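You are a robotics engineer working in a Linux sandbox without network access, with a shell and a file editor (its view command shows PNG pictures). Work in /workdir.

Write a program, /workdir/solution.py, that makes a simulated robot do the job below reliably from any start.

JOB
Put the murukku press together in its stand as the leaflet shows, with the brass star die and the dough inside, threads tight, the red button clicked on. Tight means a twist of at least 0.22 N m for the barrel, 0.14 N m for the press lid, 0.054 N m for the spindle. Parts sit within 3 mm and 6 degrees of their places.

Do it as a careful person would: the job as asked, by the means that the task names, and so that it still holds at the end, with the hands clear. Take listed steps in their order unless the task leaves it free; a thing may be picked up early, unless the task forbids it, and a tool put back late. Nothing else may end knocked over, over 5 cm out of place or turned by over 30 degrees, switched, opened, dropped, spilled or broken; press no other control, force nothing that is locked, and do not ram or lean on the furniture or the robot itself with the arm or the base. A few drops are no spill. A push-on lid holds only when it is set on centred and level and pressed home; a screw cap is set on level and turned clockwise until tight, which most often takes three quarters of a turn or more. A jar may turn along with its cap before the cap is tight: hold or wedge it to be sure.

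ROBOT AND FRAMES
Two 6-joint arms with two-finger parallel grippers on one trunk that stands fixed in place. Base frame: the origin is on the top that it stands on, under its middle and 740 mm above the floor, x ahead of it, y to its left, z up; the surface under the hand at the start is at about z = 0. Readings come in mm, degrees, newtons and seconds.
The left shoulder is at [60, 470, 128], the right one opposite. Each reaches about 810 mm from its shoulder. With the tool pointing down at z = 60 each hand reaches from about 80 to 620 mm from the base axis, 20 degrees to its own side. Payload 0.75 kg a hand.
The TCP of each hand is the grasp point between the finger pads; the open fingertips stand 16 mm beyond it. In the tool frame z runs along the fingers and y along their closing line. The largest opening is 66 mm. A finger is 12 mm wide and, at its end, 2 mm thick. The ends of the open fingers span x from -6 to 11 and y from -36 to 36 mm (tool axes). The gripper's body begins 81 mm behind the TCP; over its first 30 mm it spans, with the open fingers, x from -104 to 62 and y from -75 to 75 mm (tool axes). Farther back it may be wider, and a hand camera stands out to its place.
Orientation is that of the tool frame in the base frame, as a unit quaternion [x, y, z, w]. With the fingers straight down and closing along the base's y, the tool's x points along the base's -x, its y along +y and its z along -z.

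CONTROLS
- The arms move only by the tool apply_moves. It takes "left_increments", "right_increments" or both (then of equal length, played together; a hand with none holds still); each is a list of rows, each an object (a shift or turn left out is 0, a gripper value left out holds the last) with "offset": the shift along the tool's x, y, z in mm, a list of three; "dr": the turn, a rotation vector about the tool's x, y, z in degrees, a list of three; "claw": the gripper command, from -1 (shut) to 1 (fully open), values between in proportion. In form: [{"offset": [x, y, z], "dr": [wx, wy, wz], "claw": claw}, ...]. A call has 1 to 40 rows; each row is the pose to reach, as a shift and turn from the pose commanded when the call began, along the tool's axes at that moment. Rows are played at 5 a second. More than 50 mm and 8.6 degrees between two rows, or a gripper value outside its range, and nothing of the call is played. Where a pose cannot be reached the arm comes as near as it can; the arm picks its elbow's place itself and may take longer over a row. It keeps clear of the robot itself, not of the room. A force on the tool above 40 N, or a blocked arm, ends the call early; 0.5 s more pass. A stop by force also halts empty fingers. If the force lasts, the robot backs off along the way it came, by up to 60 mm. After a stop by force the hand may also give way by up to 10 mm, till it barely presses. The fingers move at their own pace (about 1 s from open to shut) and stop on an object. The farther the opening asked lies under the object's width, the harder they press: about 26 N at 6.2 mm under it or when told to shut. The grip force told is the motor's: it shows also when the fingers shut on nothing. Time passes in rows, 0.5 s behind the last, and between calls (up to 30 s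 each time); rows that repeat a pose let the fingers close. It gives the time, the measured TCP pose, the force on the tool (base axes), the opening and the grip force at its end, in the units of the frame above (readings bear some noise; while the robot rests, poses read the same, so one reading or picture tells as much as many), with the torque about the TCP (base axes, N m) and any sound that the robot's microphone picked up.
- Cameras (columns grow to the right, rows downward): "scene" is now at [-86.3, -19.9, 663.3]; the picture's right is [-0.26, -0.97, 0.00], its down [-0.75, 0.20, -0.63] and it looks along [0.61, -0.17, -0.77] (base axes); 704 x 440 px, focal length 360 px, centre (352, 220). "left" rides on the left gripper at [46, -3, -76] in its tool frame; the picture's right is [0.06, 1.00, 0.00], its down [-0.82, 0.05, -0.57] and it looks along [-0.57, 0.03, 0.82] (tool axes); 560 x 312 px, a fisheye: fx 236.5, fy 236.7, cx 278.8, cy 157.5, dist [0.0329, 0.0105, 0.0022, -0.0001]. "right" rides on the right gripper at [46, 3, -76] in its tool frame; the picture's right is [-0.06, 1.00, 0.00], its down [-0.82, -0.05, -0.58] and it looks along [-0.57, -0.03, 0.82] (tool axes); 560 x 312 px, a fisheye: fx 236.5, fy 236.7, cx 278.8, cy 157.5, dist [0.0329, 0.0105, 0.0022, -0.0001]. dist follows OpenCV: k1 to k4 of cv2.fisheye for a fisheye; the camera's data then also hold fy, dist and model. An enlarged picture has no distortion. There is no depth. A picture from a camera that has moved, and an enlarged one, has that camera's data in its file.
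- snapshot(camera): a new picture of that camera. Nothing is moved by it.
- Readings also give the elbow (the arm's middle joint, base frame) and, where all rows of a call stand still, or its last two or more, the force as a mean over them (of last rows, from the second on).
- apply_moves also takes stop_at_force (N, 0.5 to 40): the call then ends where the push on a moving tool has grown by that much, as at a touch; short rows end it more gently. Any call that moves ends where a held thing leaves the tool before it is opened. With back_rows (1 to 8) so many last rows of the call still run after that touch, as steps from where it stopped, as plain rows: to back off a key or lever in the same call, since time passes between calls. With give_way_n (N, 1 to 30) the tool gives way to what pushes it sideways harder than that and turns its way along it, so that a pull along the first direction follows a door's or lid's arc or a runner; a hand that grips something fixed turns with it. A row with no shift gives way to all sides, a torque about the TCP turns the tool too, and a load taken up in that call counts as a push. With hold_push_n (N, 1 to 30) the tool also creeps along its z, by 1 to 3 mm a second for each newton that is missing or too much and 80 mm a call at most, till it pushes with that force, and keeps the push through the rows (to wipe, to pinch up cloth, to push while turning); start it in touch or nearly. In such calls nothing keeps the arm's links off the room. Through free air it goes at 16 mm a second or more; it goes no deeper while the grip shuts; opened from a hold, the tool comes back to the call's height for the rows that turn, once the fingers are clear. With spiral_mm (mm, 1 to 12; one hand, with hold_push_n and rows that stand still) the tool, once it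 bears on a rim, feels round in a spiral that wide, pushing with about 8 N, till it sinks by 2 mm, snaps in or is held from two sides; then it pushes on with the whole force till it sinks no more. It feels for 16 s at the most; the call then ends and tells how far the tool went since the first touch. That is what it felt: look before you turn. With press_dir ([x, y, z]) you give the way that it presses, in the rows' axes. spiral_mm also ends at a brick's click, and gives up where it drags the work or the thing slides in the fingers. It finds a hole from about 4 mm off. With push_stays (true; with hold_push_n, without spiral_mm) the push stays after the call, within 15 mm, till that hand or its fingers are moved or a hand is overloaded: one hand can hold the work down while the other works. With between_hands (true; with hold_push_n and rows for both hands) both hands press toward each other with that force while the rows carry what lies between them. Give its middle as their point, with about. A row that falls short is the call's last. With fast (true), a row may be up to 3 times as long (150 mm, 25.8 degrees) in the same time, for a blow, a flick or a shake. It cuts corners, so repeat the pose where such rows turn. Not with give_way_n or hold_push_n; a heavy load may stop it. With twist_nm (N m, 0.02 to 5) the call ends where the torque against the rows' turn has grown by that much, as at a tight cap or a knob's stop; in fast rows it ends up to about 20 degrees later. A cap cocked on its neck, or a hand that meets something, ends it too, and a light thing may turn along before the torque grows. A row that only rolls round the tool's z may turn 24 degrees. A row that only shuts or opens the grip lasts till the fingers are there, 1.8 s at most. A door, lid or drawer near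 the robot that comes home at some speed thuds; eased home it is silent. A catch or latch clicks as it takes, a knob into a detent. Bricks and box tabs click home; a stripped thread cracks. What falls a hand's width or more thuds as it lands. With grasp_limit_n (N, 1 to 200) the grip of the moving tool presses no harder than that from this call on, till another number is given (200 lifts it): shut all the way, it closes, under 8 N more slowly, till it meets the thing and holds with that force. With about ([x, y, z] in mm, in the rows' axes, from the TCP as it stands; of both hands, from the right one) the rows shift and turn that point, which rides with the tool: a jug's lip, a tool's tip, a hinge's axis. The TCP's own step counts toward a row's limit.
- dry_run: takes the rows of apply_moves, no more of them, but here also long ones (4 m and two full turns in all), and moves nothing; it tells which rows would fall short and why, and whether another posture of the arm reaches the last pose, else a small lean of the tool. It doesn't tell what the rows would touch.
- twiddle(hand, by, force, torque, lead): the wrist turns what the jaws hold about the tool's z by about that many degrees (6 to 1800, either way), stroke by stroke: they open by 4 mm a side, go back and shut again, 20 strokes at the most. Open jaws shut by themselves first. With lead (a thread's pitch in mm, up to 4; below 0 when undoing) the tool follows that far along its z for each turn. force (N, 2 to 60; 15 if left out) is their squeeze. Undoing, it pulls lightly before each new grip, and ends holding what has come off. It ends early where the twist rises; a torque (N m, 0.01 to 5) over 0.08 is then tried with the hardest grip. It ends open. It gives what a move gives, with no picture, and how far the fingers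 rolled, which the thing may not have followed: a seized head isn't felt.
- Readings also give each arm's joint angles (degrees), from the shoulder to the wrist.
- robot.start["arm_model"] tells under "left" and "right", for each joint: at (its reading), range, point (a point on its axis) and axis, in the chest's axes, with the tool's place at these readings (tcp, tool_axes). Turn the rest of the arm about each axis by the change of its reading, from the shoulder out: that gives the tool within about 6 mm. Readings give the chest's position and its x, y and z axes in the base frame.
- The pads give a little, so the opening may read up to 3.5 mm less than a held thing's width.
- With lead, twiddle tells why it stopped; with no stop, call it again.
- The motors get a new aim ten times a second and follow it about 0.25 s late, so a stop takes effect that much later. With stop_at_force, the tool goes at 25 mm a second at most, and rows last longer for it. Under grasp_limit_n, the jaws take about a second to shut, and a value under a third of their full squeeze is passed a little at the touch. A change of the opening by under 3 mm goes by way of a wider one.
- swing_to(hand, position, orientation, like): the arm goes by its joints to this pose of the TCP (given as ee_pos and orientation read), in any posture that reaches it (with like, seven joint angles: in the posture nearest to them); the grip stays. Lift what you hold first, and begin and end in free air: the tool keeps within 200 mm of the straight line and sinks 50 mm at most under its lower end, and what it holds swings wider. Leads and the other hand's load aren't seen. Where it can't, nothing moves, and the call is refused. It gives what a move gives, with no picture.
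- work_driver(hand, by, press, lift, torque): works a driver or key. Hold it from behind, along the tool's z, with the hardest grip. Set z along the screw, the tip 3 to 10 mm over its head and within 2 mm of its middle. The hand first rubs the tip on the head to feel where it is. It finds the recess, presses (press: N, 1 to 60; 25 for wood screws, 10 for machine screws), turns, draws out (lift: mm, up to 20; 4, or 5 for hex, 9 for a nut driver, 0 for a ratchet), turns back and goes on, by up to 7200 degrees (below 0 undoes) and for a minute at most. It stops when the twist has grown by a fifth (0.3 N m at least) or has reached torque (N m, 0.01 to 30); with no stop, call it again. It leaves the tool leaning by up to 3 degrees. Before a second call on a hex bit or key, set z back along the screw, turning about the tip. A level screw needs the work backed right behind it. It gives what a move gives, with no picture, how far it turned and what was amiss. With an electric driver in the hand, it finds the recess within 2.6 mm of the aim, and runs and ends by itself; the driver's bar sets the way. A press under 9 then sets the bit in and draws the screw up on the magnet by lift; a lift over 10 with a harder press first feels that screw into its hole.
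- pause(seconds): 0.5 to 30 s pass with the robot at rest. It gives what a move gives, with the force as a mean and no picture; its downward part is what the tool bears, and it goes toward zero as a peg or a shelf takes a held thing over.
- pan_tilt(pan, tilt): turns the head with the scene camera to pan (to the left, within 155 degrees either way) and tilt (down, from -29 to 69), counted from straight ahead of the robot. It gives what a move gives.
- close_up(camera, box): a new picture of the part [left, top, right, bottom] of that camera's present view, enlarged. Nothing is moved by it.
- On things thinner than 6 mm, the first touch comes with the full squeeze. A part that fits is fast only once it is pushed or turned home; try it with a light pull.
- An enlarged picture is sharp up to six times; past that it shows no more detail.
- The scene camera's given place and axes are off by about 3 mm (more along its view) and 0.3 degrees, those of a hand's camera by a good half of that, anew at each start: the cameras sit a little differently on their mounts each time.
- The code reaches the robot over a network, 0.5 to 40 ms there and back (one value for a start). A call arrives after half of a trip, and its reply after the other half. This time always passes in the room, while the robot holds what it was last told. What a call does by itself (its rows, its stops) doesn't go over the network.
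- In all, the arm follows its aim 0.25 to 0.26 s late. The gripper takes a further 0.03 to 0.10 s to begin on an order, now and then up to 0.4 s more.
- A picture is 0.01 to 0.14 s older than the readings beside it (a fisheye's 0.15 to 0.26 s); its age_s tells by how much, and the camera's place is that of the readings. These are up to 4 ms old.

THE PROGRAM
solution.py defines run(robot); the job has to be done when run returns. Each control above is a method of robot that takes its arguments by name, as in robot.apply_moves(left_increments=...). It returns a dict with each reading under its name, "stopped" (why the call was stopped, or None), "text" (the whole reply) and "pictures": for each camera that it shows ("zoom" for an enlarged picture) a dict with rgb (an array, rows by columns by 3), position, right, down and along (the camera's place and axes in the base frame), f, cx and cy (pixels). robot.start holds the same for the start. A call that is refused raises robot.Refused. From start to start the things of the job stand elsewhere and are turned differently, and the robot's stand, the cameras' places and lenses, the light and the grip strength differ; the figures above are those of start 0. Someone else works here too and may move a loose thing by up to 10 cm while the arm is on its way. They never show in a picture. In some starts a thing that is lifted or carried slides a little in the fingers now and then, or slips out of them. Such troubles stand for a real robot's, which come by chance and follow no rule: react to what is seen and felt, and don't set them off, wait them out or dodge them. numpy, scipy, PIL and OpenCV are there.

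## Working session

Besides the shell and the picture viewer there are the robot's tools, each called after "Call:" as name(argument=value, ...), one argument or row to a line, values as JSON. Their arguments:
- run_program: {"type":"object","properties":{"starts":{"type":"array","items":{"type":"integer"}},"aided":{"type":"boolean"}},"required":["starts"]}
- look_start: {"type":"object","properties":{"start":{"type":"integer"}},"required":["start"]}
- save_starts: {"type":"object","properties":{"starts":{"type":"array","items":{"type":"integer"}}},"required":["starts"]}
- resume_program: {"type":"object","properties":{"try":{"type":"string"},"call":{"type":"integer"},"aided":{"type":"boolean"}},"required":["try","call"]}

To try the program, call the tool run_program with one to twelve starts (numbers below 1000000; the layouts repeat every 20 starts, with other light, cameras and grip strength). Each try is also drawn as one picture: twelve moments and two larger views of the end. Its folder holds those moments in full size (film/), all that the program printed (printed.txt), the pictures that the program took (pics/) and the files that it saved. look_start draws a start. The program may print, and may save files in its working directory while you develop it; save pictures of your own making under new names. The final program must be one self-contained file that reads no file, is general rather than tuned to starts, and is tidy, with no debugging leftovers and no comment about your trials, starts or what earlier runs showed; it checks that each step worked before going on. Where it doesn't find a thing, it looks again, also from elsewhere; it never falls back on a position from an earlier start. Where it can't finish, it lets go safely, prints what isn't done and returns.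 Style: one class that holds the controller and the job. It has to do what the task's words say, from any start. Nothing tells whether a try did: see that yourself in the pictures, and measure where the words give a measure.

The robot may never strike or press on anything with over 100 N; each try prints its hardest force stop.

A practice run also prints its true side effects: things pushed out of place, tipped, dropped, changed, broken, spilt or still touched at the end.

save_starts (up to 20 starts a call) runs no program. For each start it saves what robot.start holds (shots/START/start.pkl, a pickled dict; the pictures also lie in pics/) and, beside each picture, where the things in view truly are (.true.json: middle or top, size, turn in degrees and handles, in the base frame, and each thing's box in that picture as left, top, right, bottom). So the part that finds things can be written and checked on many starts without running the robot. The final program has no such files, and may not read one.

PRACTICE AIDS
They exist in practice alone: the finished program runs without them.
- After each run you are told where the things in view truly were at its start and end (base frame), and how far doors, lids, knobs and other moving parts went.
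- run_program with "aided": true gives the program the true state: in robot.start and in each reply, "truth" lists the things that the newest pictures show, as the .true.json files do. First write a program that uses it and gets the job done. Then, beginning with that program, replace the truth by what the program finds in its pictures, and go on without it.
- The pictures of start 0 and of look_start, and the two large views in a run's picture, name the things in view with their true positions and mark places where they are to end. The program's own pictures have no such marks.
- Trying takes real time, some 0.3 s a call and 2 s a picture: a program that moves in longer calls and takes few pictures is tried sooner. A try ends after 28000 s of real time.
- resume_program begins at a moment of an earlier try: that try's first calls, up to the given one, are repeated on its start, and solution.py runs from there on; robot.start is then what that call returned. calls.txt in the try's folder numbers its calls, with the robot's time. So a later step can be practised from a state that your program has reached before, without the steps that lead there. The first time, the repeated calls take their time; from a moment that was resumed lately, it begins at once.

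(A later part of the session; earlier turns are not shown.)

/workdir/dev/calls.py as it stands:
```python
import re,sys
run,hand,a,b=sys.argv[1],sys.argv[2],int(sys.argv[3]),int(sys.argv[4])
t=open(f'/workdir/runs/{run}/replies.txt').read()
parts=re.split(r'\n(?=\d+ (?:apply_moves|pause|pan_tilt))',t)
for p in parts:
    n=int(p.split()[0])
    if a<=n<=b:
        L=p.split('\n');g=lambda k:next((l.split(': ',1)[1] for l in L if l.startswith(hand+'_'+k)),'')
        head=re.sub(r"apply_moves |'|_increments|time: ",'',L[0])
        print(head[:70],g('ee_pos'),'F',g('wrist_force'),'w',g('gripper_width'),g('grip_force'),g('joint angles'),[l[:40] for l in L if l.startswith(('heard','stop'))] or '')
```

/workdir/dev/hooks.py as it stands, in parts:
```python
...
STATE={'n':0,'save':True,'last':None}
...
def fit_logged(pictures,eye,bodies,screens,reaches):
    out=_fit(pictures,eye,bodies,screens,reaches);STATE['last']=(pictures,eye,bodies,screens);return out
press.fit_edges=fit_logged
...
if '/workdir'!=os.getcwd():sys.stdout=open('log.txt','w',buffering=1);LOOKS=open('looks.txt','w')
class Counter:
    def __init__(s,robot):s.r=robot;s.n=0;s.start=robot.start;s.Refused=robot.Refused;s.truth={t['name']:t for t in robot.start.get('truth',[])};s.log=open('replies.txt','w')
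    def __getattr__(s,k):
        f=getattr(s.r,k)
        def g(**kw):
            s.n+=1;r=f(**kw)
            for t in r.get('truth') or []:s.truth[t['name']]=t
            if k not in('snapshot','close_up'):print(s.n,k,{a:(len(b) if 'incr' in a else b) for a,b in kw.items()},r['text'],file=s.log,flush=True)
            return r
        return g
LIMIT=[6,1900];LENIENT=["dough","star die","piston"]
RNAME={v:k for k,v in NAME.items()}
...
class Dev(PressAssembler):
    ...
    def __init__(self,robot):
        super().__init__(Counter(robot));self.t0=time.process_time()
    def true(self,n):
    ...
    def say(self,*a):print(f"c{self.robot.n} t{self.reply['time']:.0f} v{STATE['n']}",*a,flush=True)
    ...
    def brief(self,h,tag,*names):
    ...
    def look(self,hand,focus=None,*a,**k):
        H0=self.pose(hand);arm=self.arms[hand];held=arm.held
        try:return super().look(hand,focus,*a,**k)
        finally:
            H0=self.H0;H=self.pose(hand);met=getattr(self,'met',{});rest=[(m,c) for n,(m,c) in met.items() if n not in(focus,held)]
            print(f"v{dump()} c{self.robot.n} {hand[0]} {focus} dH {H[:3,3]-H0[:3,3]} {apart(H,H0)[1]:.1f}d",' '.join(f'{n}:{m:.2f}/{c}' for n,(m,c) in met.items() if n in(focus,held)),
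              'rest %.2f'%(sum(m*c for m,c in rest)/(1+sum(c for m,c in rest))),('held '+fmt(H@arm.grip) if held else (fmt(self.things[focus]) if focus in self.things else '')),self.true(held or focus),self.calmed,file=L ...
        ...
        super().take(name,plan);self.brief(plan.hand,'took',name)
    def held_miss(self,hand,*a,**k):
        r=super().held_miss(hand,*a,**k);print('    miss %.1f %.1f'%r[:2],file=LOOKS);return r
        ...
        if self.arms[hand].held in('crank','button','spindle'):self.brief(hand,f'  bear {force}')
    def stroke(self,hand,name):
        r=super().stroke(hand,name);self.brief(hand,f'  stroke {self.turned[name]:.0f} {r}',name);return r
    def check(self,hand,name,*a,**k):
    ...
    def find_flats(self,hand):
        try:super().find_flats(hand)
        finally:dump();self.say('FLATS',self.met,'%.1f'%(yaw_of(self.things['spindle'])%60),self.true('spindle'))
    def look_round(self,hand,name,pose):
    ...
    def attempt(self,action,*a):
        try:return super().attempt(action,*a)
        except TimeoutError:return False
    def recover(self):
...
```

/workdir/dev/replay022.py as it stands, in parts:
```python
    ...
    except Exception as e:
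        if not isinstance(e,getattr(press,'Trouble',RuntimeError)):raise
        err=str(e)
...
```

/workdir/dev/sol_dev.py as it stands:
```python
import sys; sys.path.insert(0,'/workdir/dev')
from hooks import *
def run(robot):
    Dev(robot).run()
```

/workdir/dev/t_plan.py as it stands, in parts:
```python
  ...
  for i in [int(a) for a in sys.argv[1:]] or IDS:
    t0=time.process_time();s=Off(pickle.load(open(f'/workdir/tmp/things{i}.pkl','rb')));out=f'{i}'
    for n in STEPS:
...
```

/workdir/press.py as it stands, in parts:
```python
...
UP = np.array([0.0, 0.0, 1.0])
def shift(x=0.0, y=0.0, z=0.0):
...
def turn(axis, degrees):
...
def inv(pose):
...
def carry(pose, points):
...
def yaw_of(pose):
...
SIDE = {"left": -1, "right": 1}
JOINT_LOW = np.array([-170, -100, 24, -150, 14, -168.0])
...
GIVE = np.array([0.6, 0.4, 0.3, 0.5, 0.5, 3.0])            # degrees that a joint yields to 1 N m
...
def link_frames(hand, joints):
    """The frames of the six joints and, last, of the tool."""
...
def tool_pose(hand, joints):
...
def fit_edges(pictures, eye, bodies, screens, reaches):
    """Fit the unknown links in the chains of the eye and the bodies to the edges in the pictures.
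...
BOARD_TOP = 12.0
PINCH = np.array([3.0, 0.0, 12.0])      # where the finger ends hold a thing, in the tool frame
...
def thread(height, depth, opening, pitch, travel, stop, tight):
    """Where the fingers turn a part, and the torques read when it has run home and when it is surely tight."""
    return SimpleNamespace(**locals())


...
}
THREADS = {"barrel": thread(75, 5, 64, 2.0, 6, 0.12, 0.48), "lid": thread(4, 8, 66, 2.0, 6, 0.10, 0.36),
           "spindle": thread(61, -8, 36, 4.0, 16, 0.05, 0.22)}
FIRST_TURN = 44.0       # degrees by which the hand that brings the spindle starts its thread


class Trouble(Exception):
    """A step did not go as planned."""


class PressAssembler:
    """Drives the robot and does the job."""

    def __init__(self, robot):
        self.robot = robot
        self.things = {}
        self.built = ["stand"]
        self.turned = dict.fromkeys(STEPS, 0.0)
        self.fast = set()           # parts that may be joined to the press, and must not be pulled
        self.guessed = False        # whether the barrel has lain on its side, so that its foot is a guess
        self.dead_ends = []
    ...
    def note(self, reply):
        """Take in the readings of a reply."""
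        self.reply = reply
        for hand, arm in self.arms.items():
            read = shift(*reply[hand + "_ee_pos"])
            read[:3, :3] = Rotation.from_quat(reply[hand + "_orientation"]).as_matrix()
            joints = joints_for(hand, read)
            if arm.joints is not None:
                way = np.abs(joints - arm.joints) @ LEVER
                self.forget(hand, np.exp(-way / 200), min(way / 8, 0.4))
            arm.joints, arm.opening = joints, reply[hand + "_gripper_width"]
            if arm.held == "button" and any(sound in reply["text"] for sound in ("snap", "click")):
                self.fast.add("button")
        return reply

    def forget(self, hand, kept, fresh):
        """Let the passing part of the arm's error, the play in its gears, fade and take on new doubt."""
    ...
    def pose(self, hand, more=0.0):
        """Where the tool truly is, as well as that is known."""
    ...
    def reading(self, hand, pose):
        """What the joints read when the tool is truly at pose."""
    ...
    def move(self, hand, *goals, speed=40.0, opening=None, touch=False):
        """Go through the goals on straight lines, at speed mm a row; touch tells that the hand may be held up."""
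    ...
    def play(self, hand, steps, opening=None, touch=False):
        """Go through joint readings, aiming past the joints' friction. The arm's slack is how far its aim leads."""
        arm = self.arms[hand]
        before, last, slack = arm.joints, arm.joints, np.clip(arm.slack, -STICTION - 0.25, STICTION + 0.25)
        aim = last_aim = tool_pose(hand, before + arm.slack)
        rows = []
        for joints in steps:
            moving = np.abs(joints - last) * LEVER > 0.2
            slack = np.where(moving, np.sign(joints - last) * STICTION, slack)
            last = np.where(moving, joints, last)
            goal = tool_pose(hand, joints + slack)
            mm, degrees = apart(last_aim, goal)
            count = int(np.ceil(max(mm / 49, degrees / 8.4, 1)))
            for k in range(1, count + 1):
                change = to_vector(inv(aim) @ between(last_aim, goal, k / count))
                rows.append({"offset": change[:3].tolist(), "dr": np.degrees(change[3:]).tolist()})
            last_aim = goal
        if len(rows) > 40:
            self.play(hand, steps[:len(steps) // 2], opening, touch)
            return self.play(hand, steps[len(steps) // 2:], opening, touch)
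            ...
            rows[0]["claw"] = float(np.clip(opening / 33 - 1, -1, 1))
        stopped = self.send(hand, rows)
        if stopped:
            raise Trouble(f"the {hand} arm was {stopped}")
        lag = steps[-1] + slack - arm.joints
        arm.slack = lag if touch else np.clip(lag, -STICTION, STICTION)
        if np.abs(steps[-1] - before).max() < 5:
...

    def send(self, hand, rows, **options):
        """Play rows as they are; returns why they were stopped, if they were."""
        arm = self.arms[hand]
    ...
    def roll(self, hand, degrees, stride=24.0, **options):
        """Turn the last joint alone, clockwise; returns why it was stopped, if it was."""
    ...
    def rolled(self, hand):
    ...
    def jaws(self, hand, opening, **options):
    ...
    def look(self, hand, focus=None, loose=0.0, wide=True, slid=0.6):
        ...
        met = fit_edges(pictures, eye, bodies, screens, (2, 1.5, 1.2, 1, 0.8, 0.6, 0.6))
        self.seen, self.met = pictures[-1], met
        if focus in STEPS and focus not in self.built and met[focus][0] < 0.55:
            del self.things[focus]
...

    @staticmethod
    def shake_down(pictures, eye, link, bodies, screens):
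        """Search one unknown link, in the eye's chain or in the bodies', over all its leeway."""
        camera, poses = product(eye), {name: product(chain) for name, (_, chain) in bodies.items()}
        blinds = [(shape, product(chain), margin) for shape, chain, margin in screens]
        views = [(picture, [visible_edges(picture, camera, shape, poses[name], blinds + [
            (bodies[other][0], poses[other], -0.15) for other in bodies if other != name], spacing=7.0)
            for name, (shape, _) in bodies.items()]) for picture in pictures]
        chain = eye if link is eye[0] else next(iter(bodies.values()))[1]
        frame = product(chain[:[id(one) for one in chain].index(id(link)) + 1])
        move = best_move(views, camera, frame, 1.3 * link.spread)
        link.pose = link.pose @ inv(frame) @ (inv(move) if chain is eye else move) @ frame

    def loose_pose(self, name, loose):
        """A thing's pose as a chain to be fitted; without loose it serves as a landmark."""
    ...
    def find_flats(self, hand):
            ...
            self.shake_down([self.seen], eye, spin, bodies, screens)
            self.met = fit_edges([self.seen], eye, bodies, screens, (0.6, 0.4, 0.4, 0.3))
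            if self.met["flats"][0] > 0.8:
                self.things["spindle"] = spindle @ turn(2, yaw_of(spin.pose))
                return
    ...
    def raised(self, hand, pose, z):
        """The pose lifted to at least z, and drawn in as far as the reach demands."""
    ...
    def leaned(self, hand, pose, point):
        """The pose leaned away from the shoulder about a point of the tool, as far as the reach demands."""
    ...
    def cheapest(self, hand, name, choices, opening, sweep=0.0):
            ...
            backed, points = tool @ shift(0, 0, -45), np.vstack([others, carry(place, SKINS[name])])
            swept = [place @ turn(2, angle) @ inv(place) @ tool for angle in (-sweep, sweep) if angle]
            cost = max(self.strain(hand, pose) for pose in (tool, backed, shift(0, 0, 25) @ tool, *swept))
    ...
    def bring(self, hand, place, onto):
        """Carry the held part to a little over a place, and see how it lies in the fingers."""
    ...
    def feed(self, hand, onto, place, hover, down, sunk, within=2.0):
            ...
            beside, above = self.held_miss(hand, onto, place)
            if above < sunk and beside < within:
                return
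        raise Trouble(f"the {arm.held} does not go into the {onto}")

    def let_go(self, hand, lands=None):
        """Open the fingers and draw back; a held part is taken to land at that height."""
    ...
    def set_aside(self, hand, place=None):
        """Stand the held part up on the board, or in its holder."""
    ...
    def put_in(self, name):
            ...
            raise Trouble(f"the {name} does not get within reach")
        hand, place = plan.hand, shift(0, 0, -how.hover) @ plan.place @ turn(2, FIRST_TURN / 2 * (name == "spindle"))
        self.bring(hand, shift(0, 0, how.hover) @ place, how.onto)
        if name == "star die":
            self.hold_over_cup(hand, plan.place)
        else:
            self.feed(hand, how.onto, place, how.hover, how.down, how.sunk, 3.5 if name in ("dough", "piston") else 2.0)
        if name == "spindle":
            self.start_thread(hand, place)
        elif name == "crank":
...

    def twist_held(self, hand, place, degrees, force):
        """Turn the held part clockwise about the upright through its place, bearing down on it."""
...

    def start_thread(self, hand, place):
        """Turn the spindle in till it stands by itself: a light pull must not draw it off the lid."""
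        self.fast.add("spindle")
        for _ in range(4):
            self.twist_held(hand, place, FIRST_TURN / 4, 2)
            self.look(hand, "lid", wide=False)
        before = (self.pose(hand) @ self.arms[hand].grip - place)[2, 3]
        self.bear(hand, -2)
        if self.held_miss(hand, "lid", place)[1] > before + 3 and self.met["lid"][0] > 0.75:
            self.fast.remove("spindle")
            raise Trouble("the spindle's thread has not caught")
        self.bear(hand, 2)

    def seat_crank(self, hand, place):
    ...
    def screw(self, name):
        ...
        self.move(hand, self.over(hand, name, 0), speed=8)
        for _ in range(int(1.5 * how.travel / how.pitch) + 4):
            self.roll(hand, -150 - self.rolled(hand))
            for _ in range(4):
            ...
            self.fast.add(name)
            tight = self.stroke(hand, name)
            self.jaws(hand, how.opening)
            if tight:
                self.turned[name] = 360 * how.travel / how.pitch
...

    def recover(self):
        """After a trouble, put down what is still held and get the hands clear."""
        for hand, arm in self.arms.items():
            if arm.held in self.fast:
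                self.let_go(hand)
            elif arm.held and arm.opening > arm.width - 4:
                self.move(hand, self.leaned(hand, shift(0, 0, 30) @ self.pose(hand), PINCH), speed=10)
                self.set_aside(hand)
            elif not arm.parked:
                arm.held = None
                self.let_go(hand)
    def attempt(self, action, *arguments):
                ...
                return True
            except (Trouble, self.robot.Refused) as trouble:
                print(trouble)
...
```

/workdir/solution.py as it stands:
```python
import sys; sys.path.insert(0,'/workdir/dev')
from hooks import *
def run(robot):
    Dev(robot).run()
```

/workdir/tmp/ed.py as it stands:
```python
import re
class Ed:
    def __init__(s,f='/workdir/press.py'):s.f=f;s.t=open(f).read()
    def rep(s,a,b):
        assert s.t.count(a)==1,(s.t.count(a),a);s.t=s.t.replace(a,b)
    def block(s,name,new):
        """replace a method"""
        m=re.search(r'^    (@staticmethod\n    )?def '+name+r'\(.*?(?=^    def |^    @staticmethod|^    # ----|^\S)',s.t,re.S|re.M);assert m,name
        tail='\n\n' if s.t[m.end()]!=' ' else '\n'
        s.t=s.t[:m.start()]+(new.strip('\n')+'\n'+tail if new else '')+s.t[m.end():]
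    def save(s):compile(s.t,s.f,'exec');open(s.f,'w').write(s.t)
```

```bash
cd /workdir && grep -n -B3 -A8 TROUBLE runs/023_start34/log.txt | cut -c1-250 | head -40; grep -l "left the tool\|held thing" runs/*/replies.txt; grep -h "stopped in" runs/02[23]*/replies.txt | grep -v "torque grew" | cut -c1-200; grep -h "^heard" runs/02[23]*/replies.txt | sort | uniq -c; n=$(grep took runs/023_start25/log.txt | tail -1 | cut -d' ' -f1 | tr -d c); python3 dev/calls.py 023_start25 right $((n-2)) $((n+12)) | cut -c1-170
```

```text
8-c87 t119 v18 CHECK star die (array([-0.1, -0.4, -1.7]), np.float64(2.3)) T[394.0, -19.0] z[43.0, 46.0] y-123 t0
9-c87 t119 v18 PLAN barrel direct 2.06 left [56. 37. 53. -2. 71.  6.] pitch 20
10-c104 t144 v22 took F[-0.2, -1.4, -4.2] Mz0.07 w36.4 [279.9 82.9 48.0] tilt 0.0,-0.2 yaw -1  barrel:T[274.0, 85.0] z[12.0, 107.0] y-139 t0
11:c105 t145 v22 TROUBLE Trouble('the left arm was stopped in row 2 (left hand): the held thing left the tool; the commanded pose is now the measured one') ['fit:1601', 'put_in:1430', 'bring:1340', 'travel:1198', 'move:723', 'play:749']
12-the left arm was stopped in row 2 (left hand): the held thing left the tool; the commanded pose is now the measured one
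13-c105 t145 v22 recover [('barrel', 0.1), (None, 66.0)]
14-c116 t155 v23 survey cpu 40 stand [398.9 -20.0 12.1] tilt -0.0,0.0 yaw 30 T[395.0, -20.0] z[12.0, 40.0] y-90 t0 | barrel [278.  86.  12.] | dough [273. -79.  10.] | piston [201.0 -284.3 5.7] tilt -38.0,0.9 yaw -83 | lid [ 486. -246.   12.] | spind
15-c116 t155 v23 PLAN barrel direct 2.06 left [55. 37. 53.  2. 71. -6.] pitch 20
16-c138 t183 v28 took F[1.5, -1.3, -7.4] Mz-0.05 w46.9 [275.7 89.0 40.0] tilt 0.3,-0.8 yaw -0  barrel:T[272.0, 89.0] z[39.0, 135.0] y-139 t1
17-c159 t204 v32 fed F[-0.2, 2.4, 2.2] Mz0.04 w46.9 [398.5 -19.3 52.4] tilt 0.1,-0.3 yaw 0  barrel:T[395.0, -21.0] z[52.0, 147.0] y-139 t0
18-c166 t211 v33 CHECK barrel (array([ 0. , -0.3, -0.8]), np.float64(0.1)) T[395.0, -21.0] z[52.0, 147.0] y-139 t0
19-c185 t259 v37   stroke 284 False F[-6.8, -9.8, -8.4] Mz0.12 w47.3 [396.2 -18.5 121.2] tilt -0.1,0.4 yaw -81  barrel:T[394.0, -22.0] z[52.0, 148.0] y-65 t2
runs/015_start13/replies.txt
runs/016_start16/replies.txt
runs/017_start17/replies.txt
runs/018_start16/replies.txt
runs/021_start13/replies.txt
runs/021_start17/replies.txt
runs/022_start16/replies.txt
runs/022_start4/replies.txt
runs/023_start28/replies.txt
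runs/023_start31/replies.txt
runs/023_start34/replies.txt
stopped in row 4 (right hand): the force on the tool passed its limit at 42 N (the readings are from after the stop); the commanded pose is now the measured one
stopped in row 3 (right hand): the force on the tool passed its limit at 40 N (the readings are from after the stop); the commanded pose is now the measured one
stopped in row 30 (right hand): the force on the tool passed its limit at 41 N (the readings are from after the stop); the commanded pose is now the measured one
stopped in row 11 (right hand): the force on the tool passed its limit at 46 N (the readings are from after the stop); the commanded pose is now the measured one
stopped in row 9 (right hand): the force on the tool passed its limit at 42 N (the readings are from after the stop); the commanded pose is now the measured one
stopped in row 10 (left hand): the held thing left the tool; the commanded pose is now the measured one
stopped in row 3 (left hand): the held thing left the tool; the commanded pose is now the measured one
stopped in row 1 (left hand): the held thing left the tool; the commanded pose is now the measured one
stopped in row 2 (left hand): the held thing left the tool; the commanded pose is now the measured one
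stopped in row 2 (right hand): the force on the tool passed its limit at 40 N (the readings are from after the stop); the commanded pose is now the measured one
stopped in row 3 (right hand): the force on the tool passed its limit at 40 N (the readings are from after the stop); the commanded pose is now the measured one
stopped in row 8 (right hand): the force on the tool passed its limit at 40 N (the readings are from after the stop); the commanded pose is now the measured one
stopped in row 5 (left hand): the held thing left the tool; the commanded pose is now the measured one
stopped in row 8 (left hand): the held thing left the tool; the commanded pose is now the measured one
stopped in row 8 (left hand): the held thing left the tool; the commanded pose is now the measured one
stopped in row 8 (left hand): the held thing left the tool; the commanded pose is now the measured one
stopped in row 7 (left hand): the held thing left the tool; the commanded pose is now the measured one
stopped in row 2 (left hand): the held thing left the tool; the commanded pose is now the measured one
      1 heard: pop
     10 heard: snap
      3 heard: thud
453 {right: 1, grasp_limit_n: 200} 644.2 [414.4, -175.3, 88.2] F [-3.3, -0.8, 0.4] w 20.7 32.9 [31.4, 8.3, 0.0, 117.8, 49.5, 26.1, -69.6] 
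454 {right: 3} 645.3 [413.1, -176.2, 121.2] F [-0.3, -0.3, -0.9] w 5.5 28.0 [31.4, 4.6, 0.0, 115.1, 40.5, 30.8, -59.8] 
455 {right: 34} 652.9 [401.3, 76.2, 257.3] F [-7.4, -14.1, -6.6] w 4.9 32.7 [52.6, 41.8, 0.0, 29.0, 18.5, 73.5, -25.9] 
456 pause {seconds: 0.5} 653.9 [401.2, 76.3, 257.3] F [-7.0, -13.7, -6.9] w 4.9 33.0 [52.6, 41.9, 0.0, 29.0, 18.5, 73.5, -25.9] 
459 {right: 3} 657.1 [398.1, 76.7, 254.1] F [7.2, 7.8, 7.8] w 4.9 32.6 [52.1, 36.1, 0.0, 42.0, 22.6, 63.7, -27.6] 
460 {right: 2} 658.1 [388.1, 78.5, 252.3] F [6.3, 7.5, 9.3] w 5.4 33.0 [52.5, 35.4, 0.0, 43.4, 24.1, 63.9, -27.9] 
461 {right: 1} 658.9 [381.4, 81.5, 249.5] F [-6.5, -6.2, 5.9] w 5.4 33.5 [53.1, 35.6, 0.0, 43.5, 24.3, 64.2, -28.4] 
462 {right: 2} 659.8 [381.5, 82.3, 249.2] F [-6.2, -4.6, 7.4] w 5.1 32.9 [53.1, 36.0, 0.0, 42.8, 24.2, 64.6, -28.4] 
463 {right: 2} 660.8 [382.3, 82.9, 248.9] F [-1.4, 3.5, 11.8] w 5.2 33.0 [53.2, 35.9, 0.0, 43.1, 24.1, 64.1, -28.3] 
464 {right: 2} 661.8 [383.0, 80.5, 248.6] F [-5.9, 0.1, 11.1] w 5.1 33.3 [53.1, 35.4, 0.0, 43.9, 23.9, 63.9, -28.3] 
465 pause {seconds: 0.5} 662.9 [384.3, 79.0, 248.7] F [-8.2, -3.5, 9.9] w 5.4 33.1 [52.9, 35.4, 0.0, 43.8, 23.6, 64.1, -28.3] 
466 pause {seconds: 0.5} 663.9 [410.8, 62.2, 223.3] F [1.1, 0.2, 2.1] w 0.1 23.6 [50.5, 37.0, 0.0, 44.4, 22.1, 64.9, -28.3] ['heard: thud']
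```

```bash
cd /workdir && for r in 015_start13 016_start16 017_start17 018_start16 021_start13 021_start17 022_start16 022_start4; do python3 - $r <<'E'
import re,sys,subprocess
r=sys.argv[1];t=open(f'/workdir/runs/{r}/replies.txt').read()
for p in re.split(r'\n(?=\d+ (?:apply_moves|pause|pan_tilt))',t):
    if 'left the tool' in p:
        n=int(p.split()[0]);h='left' if 'left_incr' in p.split('\n')[0] else 'right';print('==',r,n)
        print(subprocess.run(f'python3 dev/calls.py {r} {h} {n-2} {n} | cut -c1-130',shell=True,capture_output=True,text=True).stdout,end='')
E
done
```

```text
== 015_start13 93
91 {left: 1, grasp_limit_n: 200} 108.0 [373.8, 276.8, 38.2] F [0.6, -1.9, -0.2] w 45.0 32.8 [32.5, 7.1, 0.0, 120.6, -2.5, 42.2, -6
92 {left: 3} 109.1 [373.0, 279.6, 70.1] F [0.3, 0.4, -4.9] w 45.0 32.4 [32.5, 3.4, 0.0, 118.2, -2.9, 48.8, -6.7] 
93 {left: 21} 111.6 [389.2, 189.2, 80.1] F [6.7, -5.0, 0.2] w 0.1 23.9 [41.9, 13.8, 0.0, 101.5, -3.7, 55.6, -4.0] ['stopped in row
== 016_start16 392
390 {left: 1} 417.9 [347.5, 37.9, 164.5] F [-8.1, 11.9, -3.6] w 36.2 0.0 [56.0, 37.4, 0.0, 46.2, 1.1, 98.9, 145.2] 
391 {left: 1, grasp_limit_n: 200} 418.8 [347.2, 37.8, 164.4] F [-9.1, 12.9, 0.6] w 21.1 32.8 [56.1, 37.6, 0.0, 45.8, 0.9, 99.3, 14
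392 {left: 13, twist_nm: 0.25} 422.2 [358.6, 40.1, 164.2] F [7.6, -8.1, 3.5] w 0.0 25.2 [55.1, 37.6, 0.0, 45.8, 0.2, 98.0, -121.7]
== 017_start17 196
194 {left: 4} 247.2 [259.7, -137.0, 39.4] F [-1.5, 4.7, 8.9] w 39.0 6.2 [71.9, 52.2, 0.0, 44.9, -0.4, 63.1, -12.6] 
196 {left: 1} 249.3 [262.1, -135.7, 41.1] F [-1.0, 4.6, 0.2] w 38.5 0.1 [71.8, 51.5, 0.0, 46.1, -1.0, 62.2, -12.4] ['stopped in ro
== 018_start16 19
17 {right: 3} 29.8 [356.1, -269.7, 59.5] F [-1.3, -0.8, -4.7] w 2.0 0.1 [29.5, 5.2, 0.0, 118.2, 10.5, 51.4, -43.7] 
19 {right: 9} 30.8 [358.0, -269.1, 69.9] F [0.4, 0.7, 3.1] w 0.2 24.8 [29.5, 4.1, 0.0, 117.3, 10.2, 52.8, -42.9] ['stopped in row 
== 021_start13 106
104 {left: 1, grasp_limit_n: 200} 150.2 [377.1, 275.4, 36.2] F [-1.8, -0.5, 0.3] w 45.2 33.1 [32.4, 7.8, 0.0, 120.1, -2.4, 41.9, -
105 {left: 3} 151.3 [377.4, 276.6, 67.5] F [-0.5, -0.3, -4.3] w 38.9 0.0 [32.4, 4.2, 0.0, 117.7, -2.6, 47.9, -6.9] 
106 {left: 22} 152.4 [378.4, 274.8, 66.8] F [5.4, -3.4, -0.1] w 0.0 25.7 [32.7, 4.7, 0.0, 117.2, -3.1, 48.1, -6.1] ['stopped in ro
== 021_start17 244
242 {left: 5} 334.2 [372.2, 90.6, 180.6] F [-12.7, 8.1, 13.3] w 37.1 11.1 [45.6, 50.8, 0.0, 21.1, 15.3, 126.7, 10.2] 
244 {left: 8} 336.9 [387.1, 76.5, 147.2] F [4.8, -2.9, -1.6] w 23.0 0.4 [45.5, 57.9, 0.0, 13.5, 15.3, 125.7, 10.3] ['stopped in ro
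== 022_start16 666
664 {left: 1, grasp_limit_n: 200} 1041.4 [330.6, 161.7, 38.2] F [1.3, -3.1, 0.1] w 19.3 32.6 [66.4, 26.1, 0.0, 100.9, -41.2, 71.2,
665 {left: 3} 1042.5 [327.6, 165.8, 67.7] F [-0.9, 1.2, -5.4] w 19.3 32.4 [66.4, 22.5, 0.0, 100.2, -39.9, 75.0, -33.4] ['stops so 
666 {left: 21} 1045.2 [311.6, 137.2, 138.9] F [1.5, -7.9, -1.0] w 0.0 18.3 [70.3, 20.3, 0.0, 89.3, -38.7, 87.7, -17.3] ['stops so 
== 022_start4 32
30 {left: 1, grasp_limit_n: 200} 43.9 [269.7, 230.9, 43.1] F [1.4, -1.1, 0.1] w 53.3 30.3 [48.8, -1.4, 0.0, 130.5, -0.1, 41.3, 10.
31 {left: 3} 45.0 [266.5, 232.2, 75.5] F [0.3, 0.4, -7.0] w 54.2 0.3 [48.8, -5.7, 0.0, 127.9, 0.5, 48.8, 10.6] 
32 {left: 21} 46.2 [267.5, 228.5, 102.0] F [1.6, -1.2, 3.5] w 0.3 21.0 [48.8, -8.1, 0.0, 124.7, 1.0, 53.7, 10.1] ['stopped in row 
== 022_start4 229
227 {left: 3} 339.7 [269.0, -89.0, 40.2] F [-4.7, 8.9, 5.4] w 38.5 7.6 [69.6, 50.4, 0.0, 46.4, -0.5, 74.6, 14.7] 
229 {left: 1} 341.9 [269.4, -88.0, 41.2] F [-4.8, 10.6, -1.4] w 38.2 0.1 [69.6, 50.3, 0.0, 46.4, -0.4, 74.9, 14.7] ['stopped in ro
== 022_start4 249
247 {left: 1, grasp_limit_n: 200} 363.3 [267.8, -89.9, 48.5] F [-2.8, 7.2, 1.3] w 14.9 29.6 [69.7, 49.5, 0.0, 46.6, 0.0, 74.7, 14.
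248 {left: 3} 364.5 [266.9, -89.1, 79.0] F [-0.3, 0.7, -4.4] w 16.2 0.1 [69.7, 49.3, 0.0, 41.1, 0.0, 81.1, 14.3] 
249 {left: 21} 365.6 [267.2, -89.4, 92.3] F [0.9, -1.8, 2.6] w 0.0 21.9 [69.7, 49.0, 0.0, 39.2, 0.0, 82.9, 14.3] ['stopped in row 
```

```bash
cd /workdir
cat > tmp/e2.py <<'E'
import sys;sys.path.insert(0,'/workdir/tmp')
from ed import Ed
e=Ed()
e.rep('''class Trouble(Exception):
    """A step did not go as planned."""


class PressAssembler:
    """Drives the robot and does the job."""
''','''class PressAssembler:
    """Drives the robot and does the job. A step that does not go as planned raises a RuntimeError."""
''')
e.rep('''            except (Trouble, self.robot.Refused) as trouble:''','''            except (RuntimeError, ValueError, LookupError, self.robot.Refused) as trouble:''')
e.t=e.t.replace('Trouble','RuntimeError')
e.rep('''                self.fast.add("button")
        return reply''','''                self.fast.add("button")
            if arm.held == "button" and "heard: pop" in reply["text"]:
                self.fast.discard("button")
        return reply''')
e.rep('''        stopped = self.send(hand, rows)
        if stopped:
''','''        stopped = self.send(hand, rows)
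        if arm.held and arm.opening < arm.width - 4:
            raise RuntimeError(f"the {self.slipped(hand)} has slipped")
        if stopped:
''')
e.rep('''    def send(self, hand, rows, **options):''','''    def slipped(self, hand):
        """Note that the held part has left the fingers, or hangs in them by its thin end; returns its name."""
        arm = self.arms[hand]
        name, arm.held = arm.held, None
        if name == "spindle" and arm.opening > 3:
            drop = (89 if arm.opening < 7 else 78) - carry(inv(arm.grip), PINCH)[2]
            arm.grip, arm.width = arm.grip @ shift(0, 0, -drop), arm.opening
            if (self.pose(hand) @ arm.grip)[2, 3] > BOARD_TOP + 22:
                arm.held = name
        return name

    def send(self, hand, rows, **options):''')
e.block('bear','''
    @staticmethod
    def leaning(hand, joints, force):
        """The aim that makes an arm at these joint readings lean straight down with that force."""
        frames = link_frames(hand, joints)
        pinch = carry(frames[-1], PINCH)
        axes = [SIDE[hand] * frame[:3, 2] if k in (0, 3, 5) else frame[:3, 1] for k, frame in enumerate(frames)]
        torques = np.array([axis @ np.cross(pinch - frame[:3, 3], -UP) for axis, frame in zip(axes, frames)]) / 1000
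        return joints + force * torques * GIVE

    def bear(self, hand, force):
        """Lean straight down with that force; 0 eases off."""
        self.play(hand, [self.leaning(hand, self.arms[hand].joints, force)] * 3, touch=True)
''')
e.rep('''        self.seen, self.met = pictures[-1], met
''','''        self.seen = pictures[-1]
''')
e.rep('''            self.met = fit_edges([self.seen], eye, bodies, screens, (0.6, 0.4, 0.4, 0.3))
            if self.met["flats"][0] > 0.8:
''','''            if fit_edges([self.seen], eye, bodies, screens, (0.6, 0.4, 0.4, 0.3))["flats"][0] > 0.8:
''')
e.rep('''            swept = [place @ turn(2, angle) @ inv(place) @ tool for angle in (-sweep, sweep) if angle]''',
'''            swept = [place @ shift(0, 0, 35) @ turn(2, angle) @ inv(place) @ tool for angle in (-sweep, sweep) if angle]''')
e.rep('''            if above < sunk and beside < within:
                return
''','''            if arm.held in self.fast or (above < sunk and beside < within):
                return
''')
e.rep('''        hand, place = plan.hand, shift(0, 0, -how.hover) @ plan.place @ turn(2, FIRST_TURN / 2 * (name == "spindle"))
        self.bring(hand, shift(0, 0, how.hover) @ place, how.onto)
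''','''        hand, place = plan.hand, shift(0, 0, -how.hover) @ plan.place
        self.bring(hand, plan.place, how.onto)
        if name == "spindle":
            place = self.thread_start(hand, place)
''')
e.block('twist_held','''
    def thread_start(self, hand, place):
        """The spindle's place, turned back so that the first turn from there lies best within the arm's reach."""
        def elbow(start):
            return min(self.reading(hand, start @ turn(2, -angle) @ inv(self.arms[hand].grip))[2]
                       for angle in (0, FIRST_TURN))

        return max((place @ turn(2, FIRST_TURN / 2 + more) for more in range(-16, 17, 4)), key=elbow)
''')
e.block('start_thread','''
    def start_thread(self, hand, place):
        """Turn the spindle in, bearing down on it, so that it stands by itself."""
        arm = self.arms[hand]
        now = self.pose(hand) @ arm.grip
        foot = shift(*place[:2, 3], now[2, 3])
        steps = [self.reading(hand, foot @ turn(2, yaw_of(now) - angle) @ inv(arm.grip))
                 for angle in np.linspace(0, FIRST_TURN, 30)]
        self.fast.add("spindle")
        self.play(hand, [self.leaning(hand, joints, 2) for joints in steps[:1] + [
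            joints for joints in steps if joints[2] > JOINT_LOW[2] - 4]], touch=True)
        self.bear(hand, 2)
''')
e.rep('''        for _ in range(int(1.5 * how.travel / how.pitch) + 4):
''','''        twists = [0.0]
        for _ in range(int(1.5 * how.travel / how.pitch) + 6):
''')
e.rep('''            tight = self.stroke(hand, name)
            self.jaws(hand, how.opening)
''','''            twists.append(self.stroke(hand, name, twists[-1] > RUN_HOME))
            self.jaws(hand, how.opening)
            slips = min(sum(twist > RUN_HOME for twist in twists[:-1]), 3)
            tight = twists[-1] > how.tight - 0.02 * slips
''')
e.block('stroke','''
    def stroke(self, hand, name, home):
        """Turn the gripped part on till it runs home, then add twist by small steps; returns the most twist read.

        The steps end where the hand wanders, as it does when the fingers slip round.
        """
        how, arm, start, twist = THREADS[name], self.arms[hand], self.rolled(hand), 0.0
        if arm.opening < 10:
            raise RuntimeError(f"the fingers missed the {name}")
        if home or self.roll(hand, 140 - start, 8.0, twist_nm=how.stop):
            before = self.pose(hand)
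            for _ in range(20):
                self.send(hand, [{"dr": [0, 0, 0.8]}] * 3)
                twist = max(twist, -tool_pose(hand, arm.joints)[:3, 2] @ self.reply[hand + "_torque"])
                if twist > how.tight or np.hypot(*(self.pose(hand) - before)[:2, 3]) > 3:
                    break
        self.turned[name] += self.rolled(hand) - start
        return twist
''')
e.rep('''THREADS = {"barrel": thread(75, 5, 64, 2.0, 6, 0.12, 0.48), "lid": thread(4, 8, 66, 2.0, 6, 0.10, 0.36),
           "spindle": thread(61, -8, 36, 4.0, 16, 0.05, 0.22)}
''','''THREADS = {"barrel": thread(75, 5, 64, 2.0, 6, 0.12, 0.41), "lid": thread(4, 8, 66, 2.0, 6, 0.10, 0.34),
           "spindle": thread(61, -8, 36, 4.0, 16, 0.05, 0.24)}
RUN_HOME = 0.26         # N m of twist that the wrist's friction alone never reads
''')
e.rep('''    """Where the fingers turn a part, and the torques read when it has run home and when it is surely tight."""''',
'''    """Where the fingers turn a part, the rise in twist that ends a stroke, and the twist that is read, with the
    wrist's friction of about 0.11 N m in it, when the part is surely tight.
    """''')
e.block('recover','''
    def recover(self):
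        """After a trouble, put down what is still held and get the hands clear."""
        for hand, arm in self.arms.items():
            if arm.held and arm.held not in self.fast:
                self.move(hand, self.leaned(hand, shift(0, 0, 30) @ self.pose(hand), PINCH), speed=10)
                self.set_aside(hand)
            elif not arm.parked:
                self.let_go(hand)
''')
e.save()
h=Ed('/workdir/dev/hooks.py')
h.rep("STATE['last']=(pictures,eye,bodies,screens);return out","STATE['last']=(pictures,eye,bodies,screens);STATE['met']=out;return out")
h.rep("met=getattr(self,'met',{})","met=STATE['met']")
h.rep("self.say('FLATS',self.met,","self.say('FLATS','%.2f'%STATE['met'].get('flats',[0])[0],")
h.rep("""    def stroke(self,hand,name):
        r=super().stroke(hand,name);self.brief(hand,f'  stroke {self.turned[name]:.0f} {r}',name);return r""","""    def stroke(self,hand,name,home):
        n=self.robot.n;r=super().stroke(hand,name,home);self.brief(hand,f'  stroke {self.turned[name]:.0f} {r:.2f}/{self.robot.n-n}',name);return r
    def start_thread(self,hand,place):
        a=self.arms[hand].joints.round()
        try:super().start_thread(hand,place)
        finally:self.robot.snapshot(camera=hand);self.say('TWIST',a,self.arms[hand].joints.round(),self.true('spindle'))""")
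h.rep("class Counter:","class GiveUp(BaseException):pass\nclass Counter:")
h.t=h.t.replace('TimeoutError','GiveUp')
h.save()
E
python3 tmp/e2.py && grep -n "self.met\|Trouble" press.py dev/hooks.py; cat dev/t_plan.py
```

```text
from sv import *
class Off(PressAssembler):
    def __init__(s,things):
        s.things=things;s.built=['stand'];s.arms={h:SimpleNamespace(error=np.zeros(18),held=None) for h in SIDE}
if __name__=='__main__':
  for i in [int(a) for a in sys.argv[1:]] or IDS:
    t0=time.process_time();s=Off(pickle.load(open(f'/workdir/tmp/things{i}.pkl','rb')));out=f'{i}'
    for n in STEPS:
        if n not in s.things:out+=f' |{n} NONE';s.things[n]=s.rest(n);s.built.append(n);continue
        for k in range(3):
            try:plan,direct=s.plan_bringing(n)
            except Trouble as e:out+=f' |{n[:3]} FAIL';break
            out+=f' |{n[:3]} {plan.hand[0]}{plan.cost:.1f} p{180-tilt_of(plan.grip):.0f}'+('' if direct else ' RELAY')
            if direct:break
            s.things[n]=plan.place
        s.things[n]=s.rest(n)@shift(0,0,-THREADS[n].travel if n in THREADS else 0);s.built.append(n)
    print(out,f'{time.process_time()-t0:.0f}s',flush=True)
```

```bash
cd /workdir && sed -i 's/for tried in range(6):\n            try/X/' press.py && python3 - <<'E'
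import sys;sys.path.insert(0,'/workdir/tmp')
from ed import Ed
e=Ed();e.rep('''        for tried in range(6):
            try:''','''        for tried in range(8):
            try:''');e.save()
E
sed -i 's/except Trouble/except RuntimeError/' dev/t_plan.py; for d in runs/023_start*; do echo $d $(stat -c %y $d/v001s.jpg | cut -c12-19) $(stat -c %y $d/log.txt | cut -c12-19) $(ls $d/pics | wc -l) $(du -sm $d | cut -f1); done; df -h /workdir | tail -1; timeout 500 python3 dev/t_plan.py 0 1 13 14 | cut -c1-250
```

```text
runs/023_start20 00:29:14 01:21:11 570 367
runs/023_start21 00:29:49 01:09:15 382 227
runs/023_start23 00:29:12 01:04:38 324 191
runs/023_start25 00:29:22 01:07:23 404 220
runs/023_start27 00:29:47 01:08:04 366 216
runs/023_start28 00:30:20 01:27:07 412 249
runs/023_start31 00:30:20 01:11:50 416 230
runs/023_start33 00:29:43 01:08:01 368 215
runs/023_start34 00:29:49 01:08:30 360 213
runs/023_start36 00:29:18 01:04:58 320 188
/dev/vda        252G  8.4G   73G  11% /
0 |cup l3.8 p10 |sta l3.0 p10 |bar l1.9 p10 |dou r2.0 p30 |pis l3.0 p10 |lid r3.7 p20 |spi r3.3 p30 |cra r7.0 p50 RELAY |cra l2.9 p20 |but l2.2 p20 7s
1 |cup l3.9 p10 |sta l2.9 p10 |bar l1.9 p10 |dou l1.2 p10 |pis l2.9 p20 |lid l3.4 p20 |spi l4.5 p50 |cra r1.2 p10 RELAY |cra l1.8 p20 |but r4.6 p40 9s
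13 |cup r3.8 p10 |sta l2.9 p10 |bar l1.9 p10 |dou r1.3 p20 |pis r3.3 p20 |lid l3.1 p10 |spi r2.2 p30 |cra r1.2 p10 RELAY |cra l2.0 p20 |but r3.1 p30 11s
14 |cup l3.7 p10 |sta l2.9 p10 |bar l2.1 p20 |dou r1.4 p20 |pis r3.5 p20 |lid r3.4 p20 |spi r2.3 p30 |cra r2.9 p30 |but r2.8 p30 4s
```

```bash
cd /workdir && python3 - <<'E'
import sys;sys.path.insert(0,'/workdir/tmp')
from ed import Ed
h=Ed('/workdir/dev/hooks.py')
h.rep("LIMIT=[6,1900];","import re as _re\nSTART=int((_re.findall(r'start(\\d+)',os.getcwd()) or [-1])[0])\nDROPS={29:['spindle'],30:['dough','button'],35:['barrel','lid']}.get(START,[])\nLIMIT=[7,1900];")
h.rep("    def held_miss(","""    def bring(self,hand,place,onto):
        arm=self.arms[hand]
        if arm.held in DROPS:
            DROPS.remove(arm.held);now=self.pose(hand);d=(place-now)[:3,3]*[1,1,0];d=d/np.linalg.norm(d)
            self.move(hand,self.raised(hand,shift(*(30*d+[0,0,40]))@now,0));w=arm.width;arm.width=0
            self.move(hand,self.raised(hand,shift(*(70*d+[0,0,40]))@now,0),speed=20,opening=w+8);self.jaws(hand,0);arm.width=w;self.say('INJECTED DROP',arm.held,self.reply['text'][-60:])
        super().bring(hand,place,onto)
    def held_miss(""")
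h.rep("super().__init__(Counter(robot));","super().__init__(Counter(robot));print('start',START);")
h.save()
E
cp dev/sol_dev.py solution.py; (nohup sh -c 'for i in $(seq 1 400); do echo $(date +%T) $(free -m | sed -n 2p); sleep 10; done' > tmp/mem.txt 2>&1 &)
```

```text
(no output)
```

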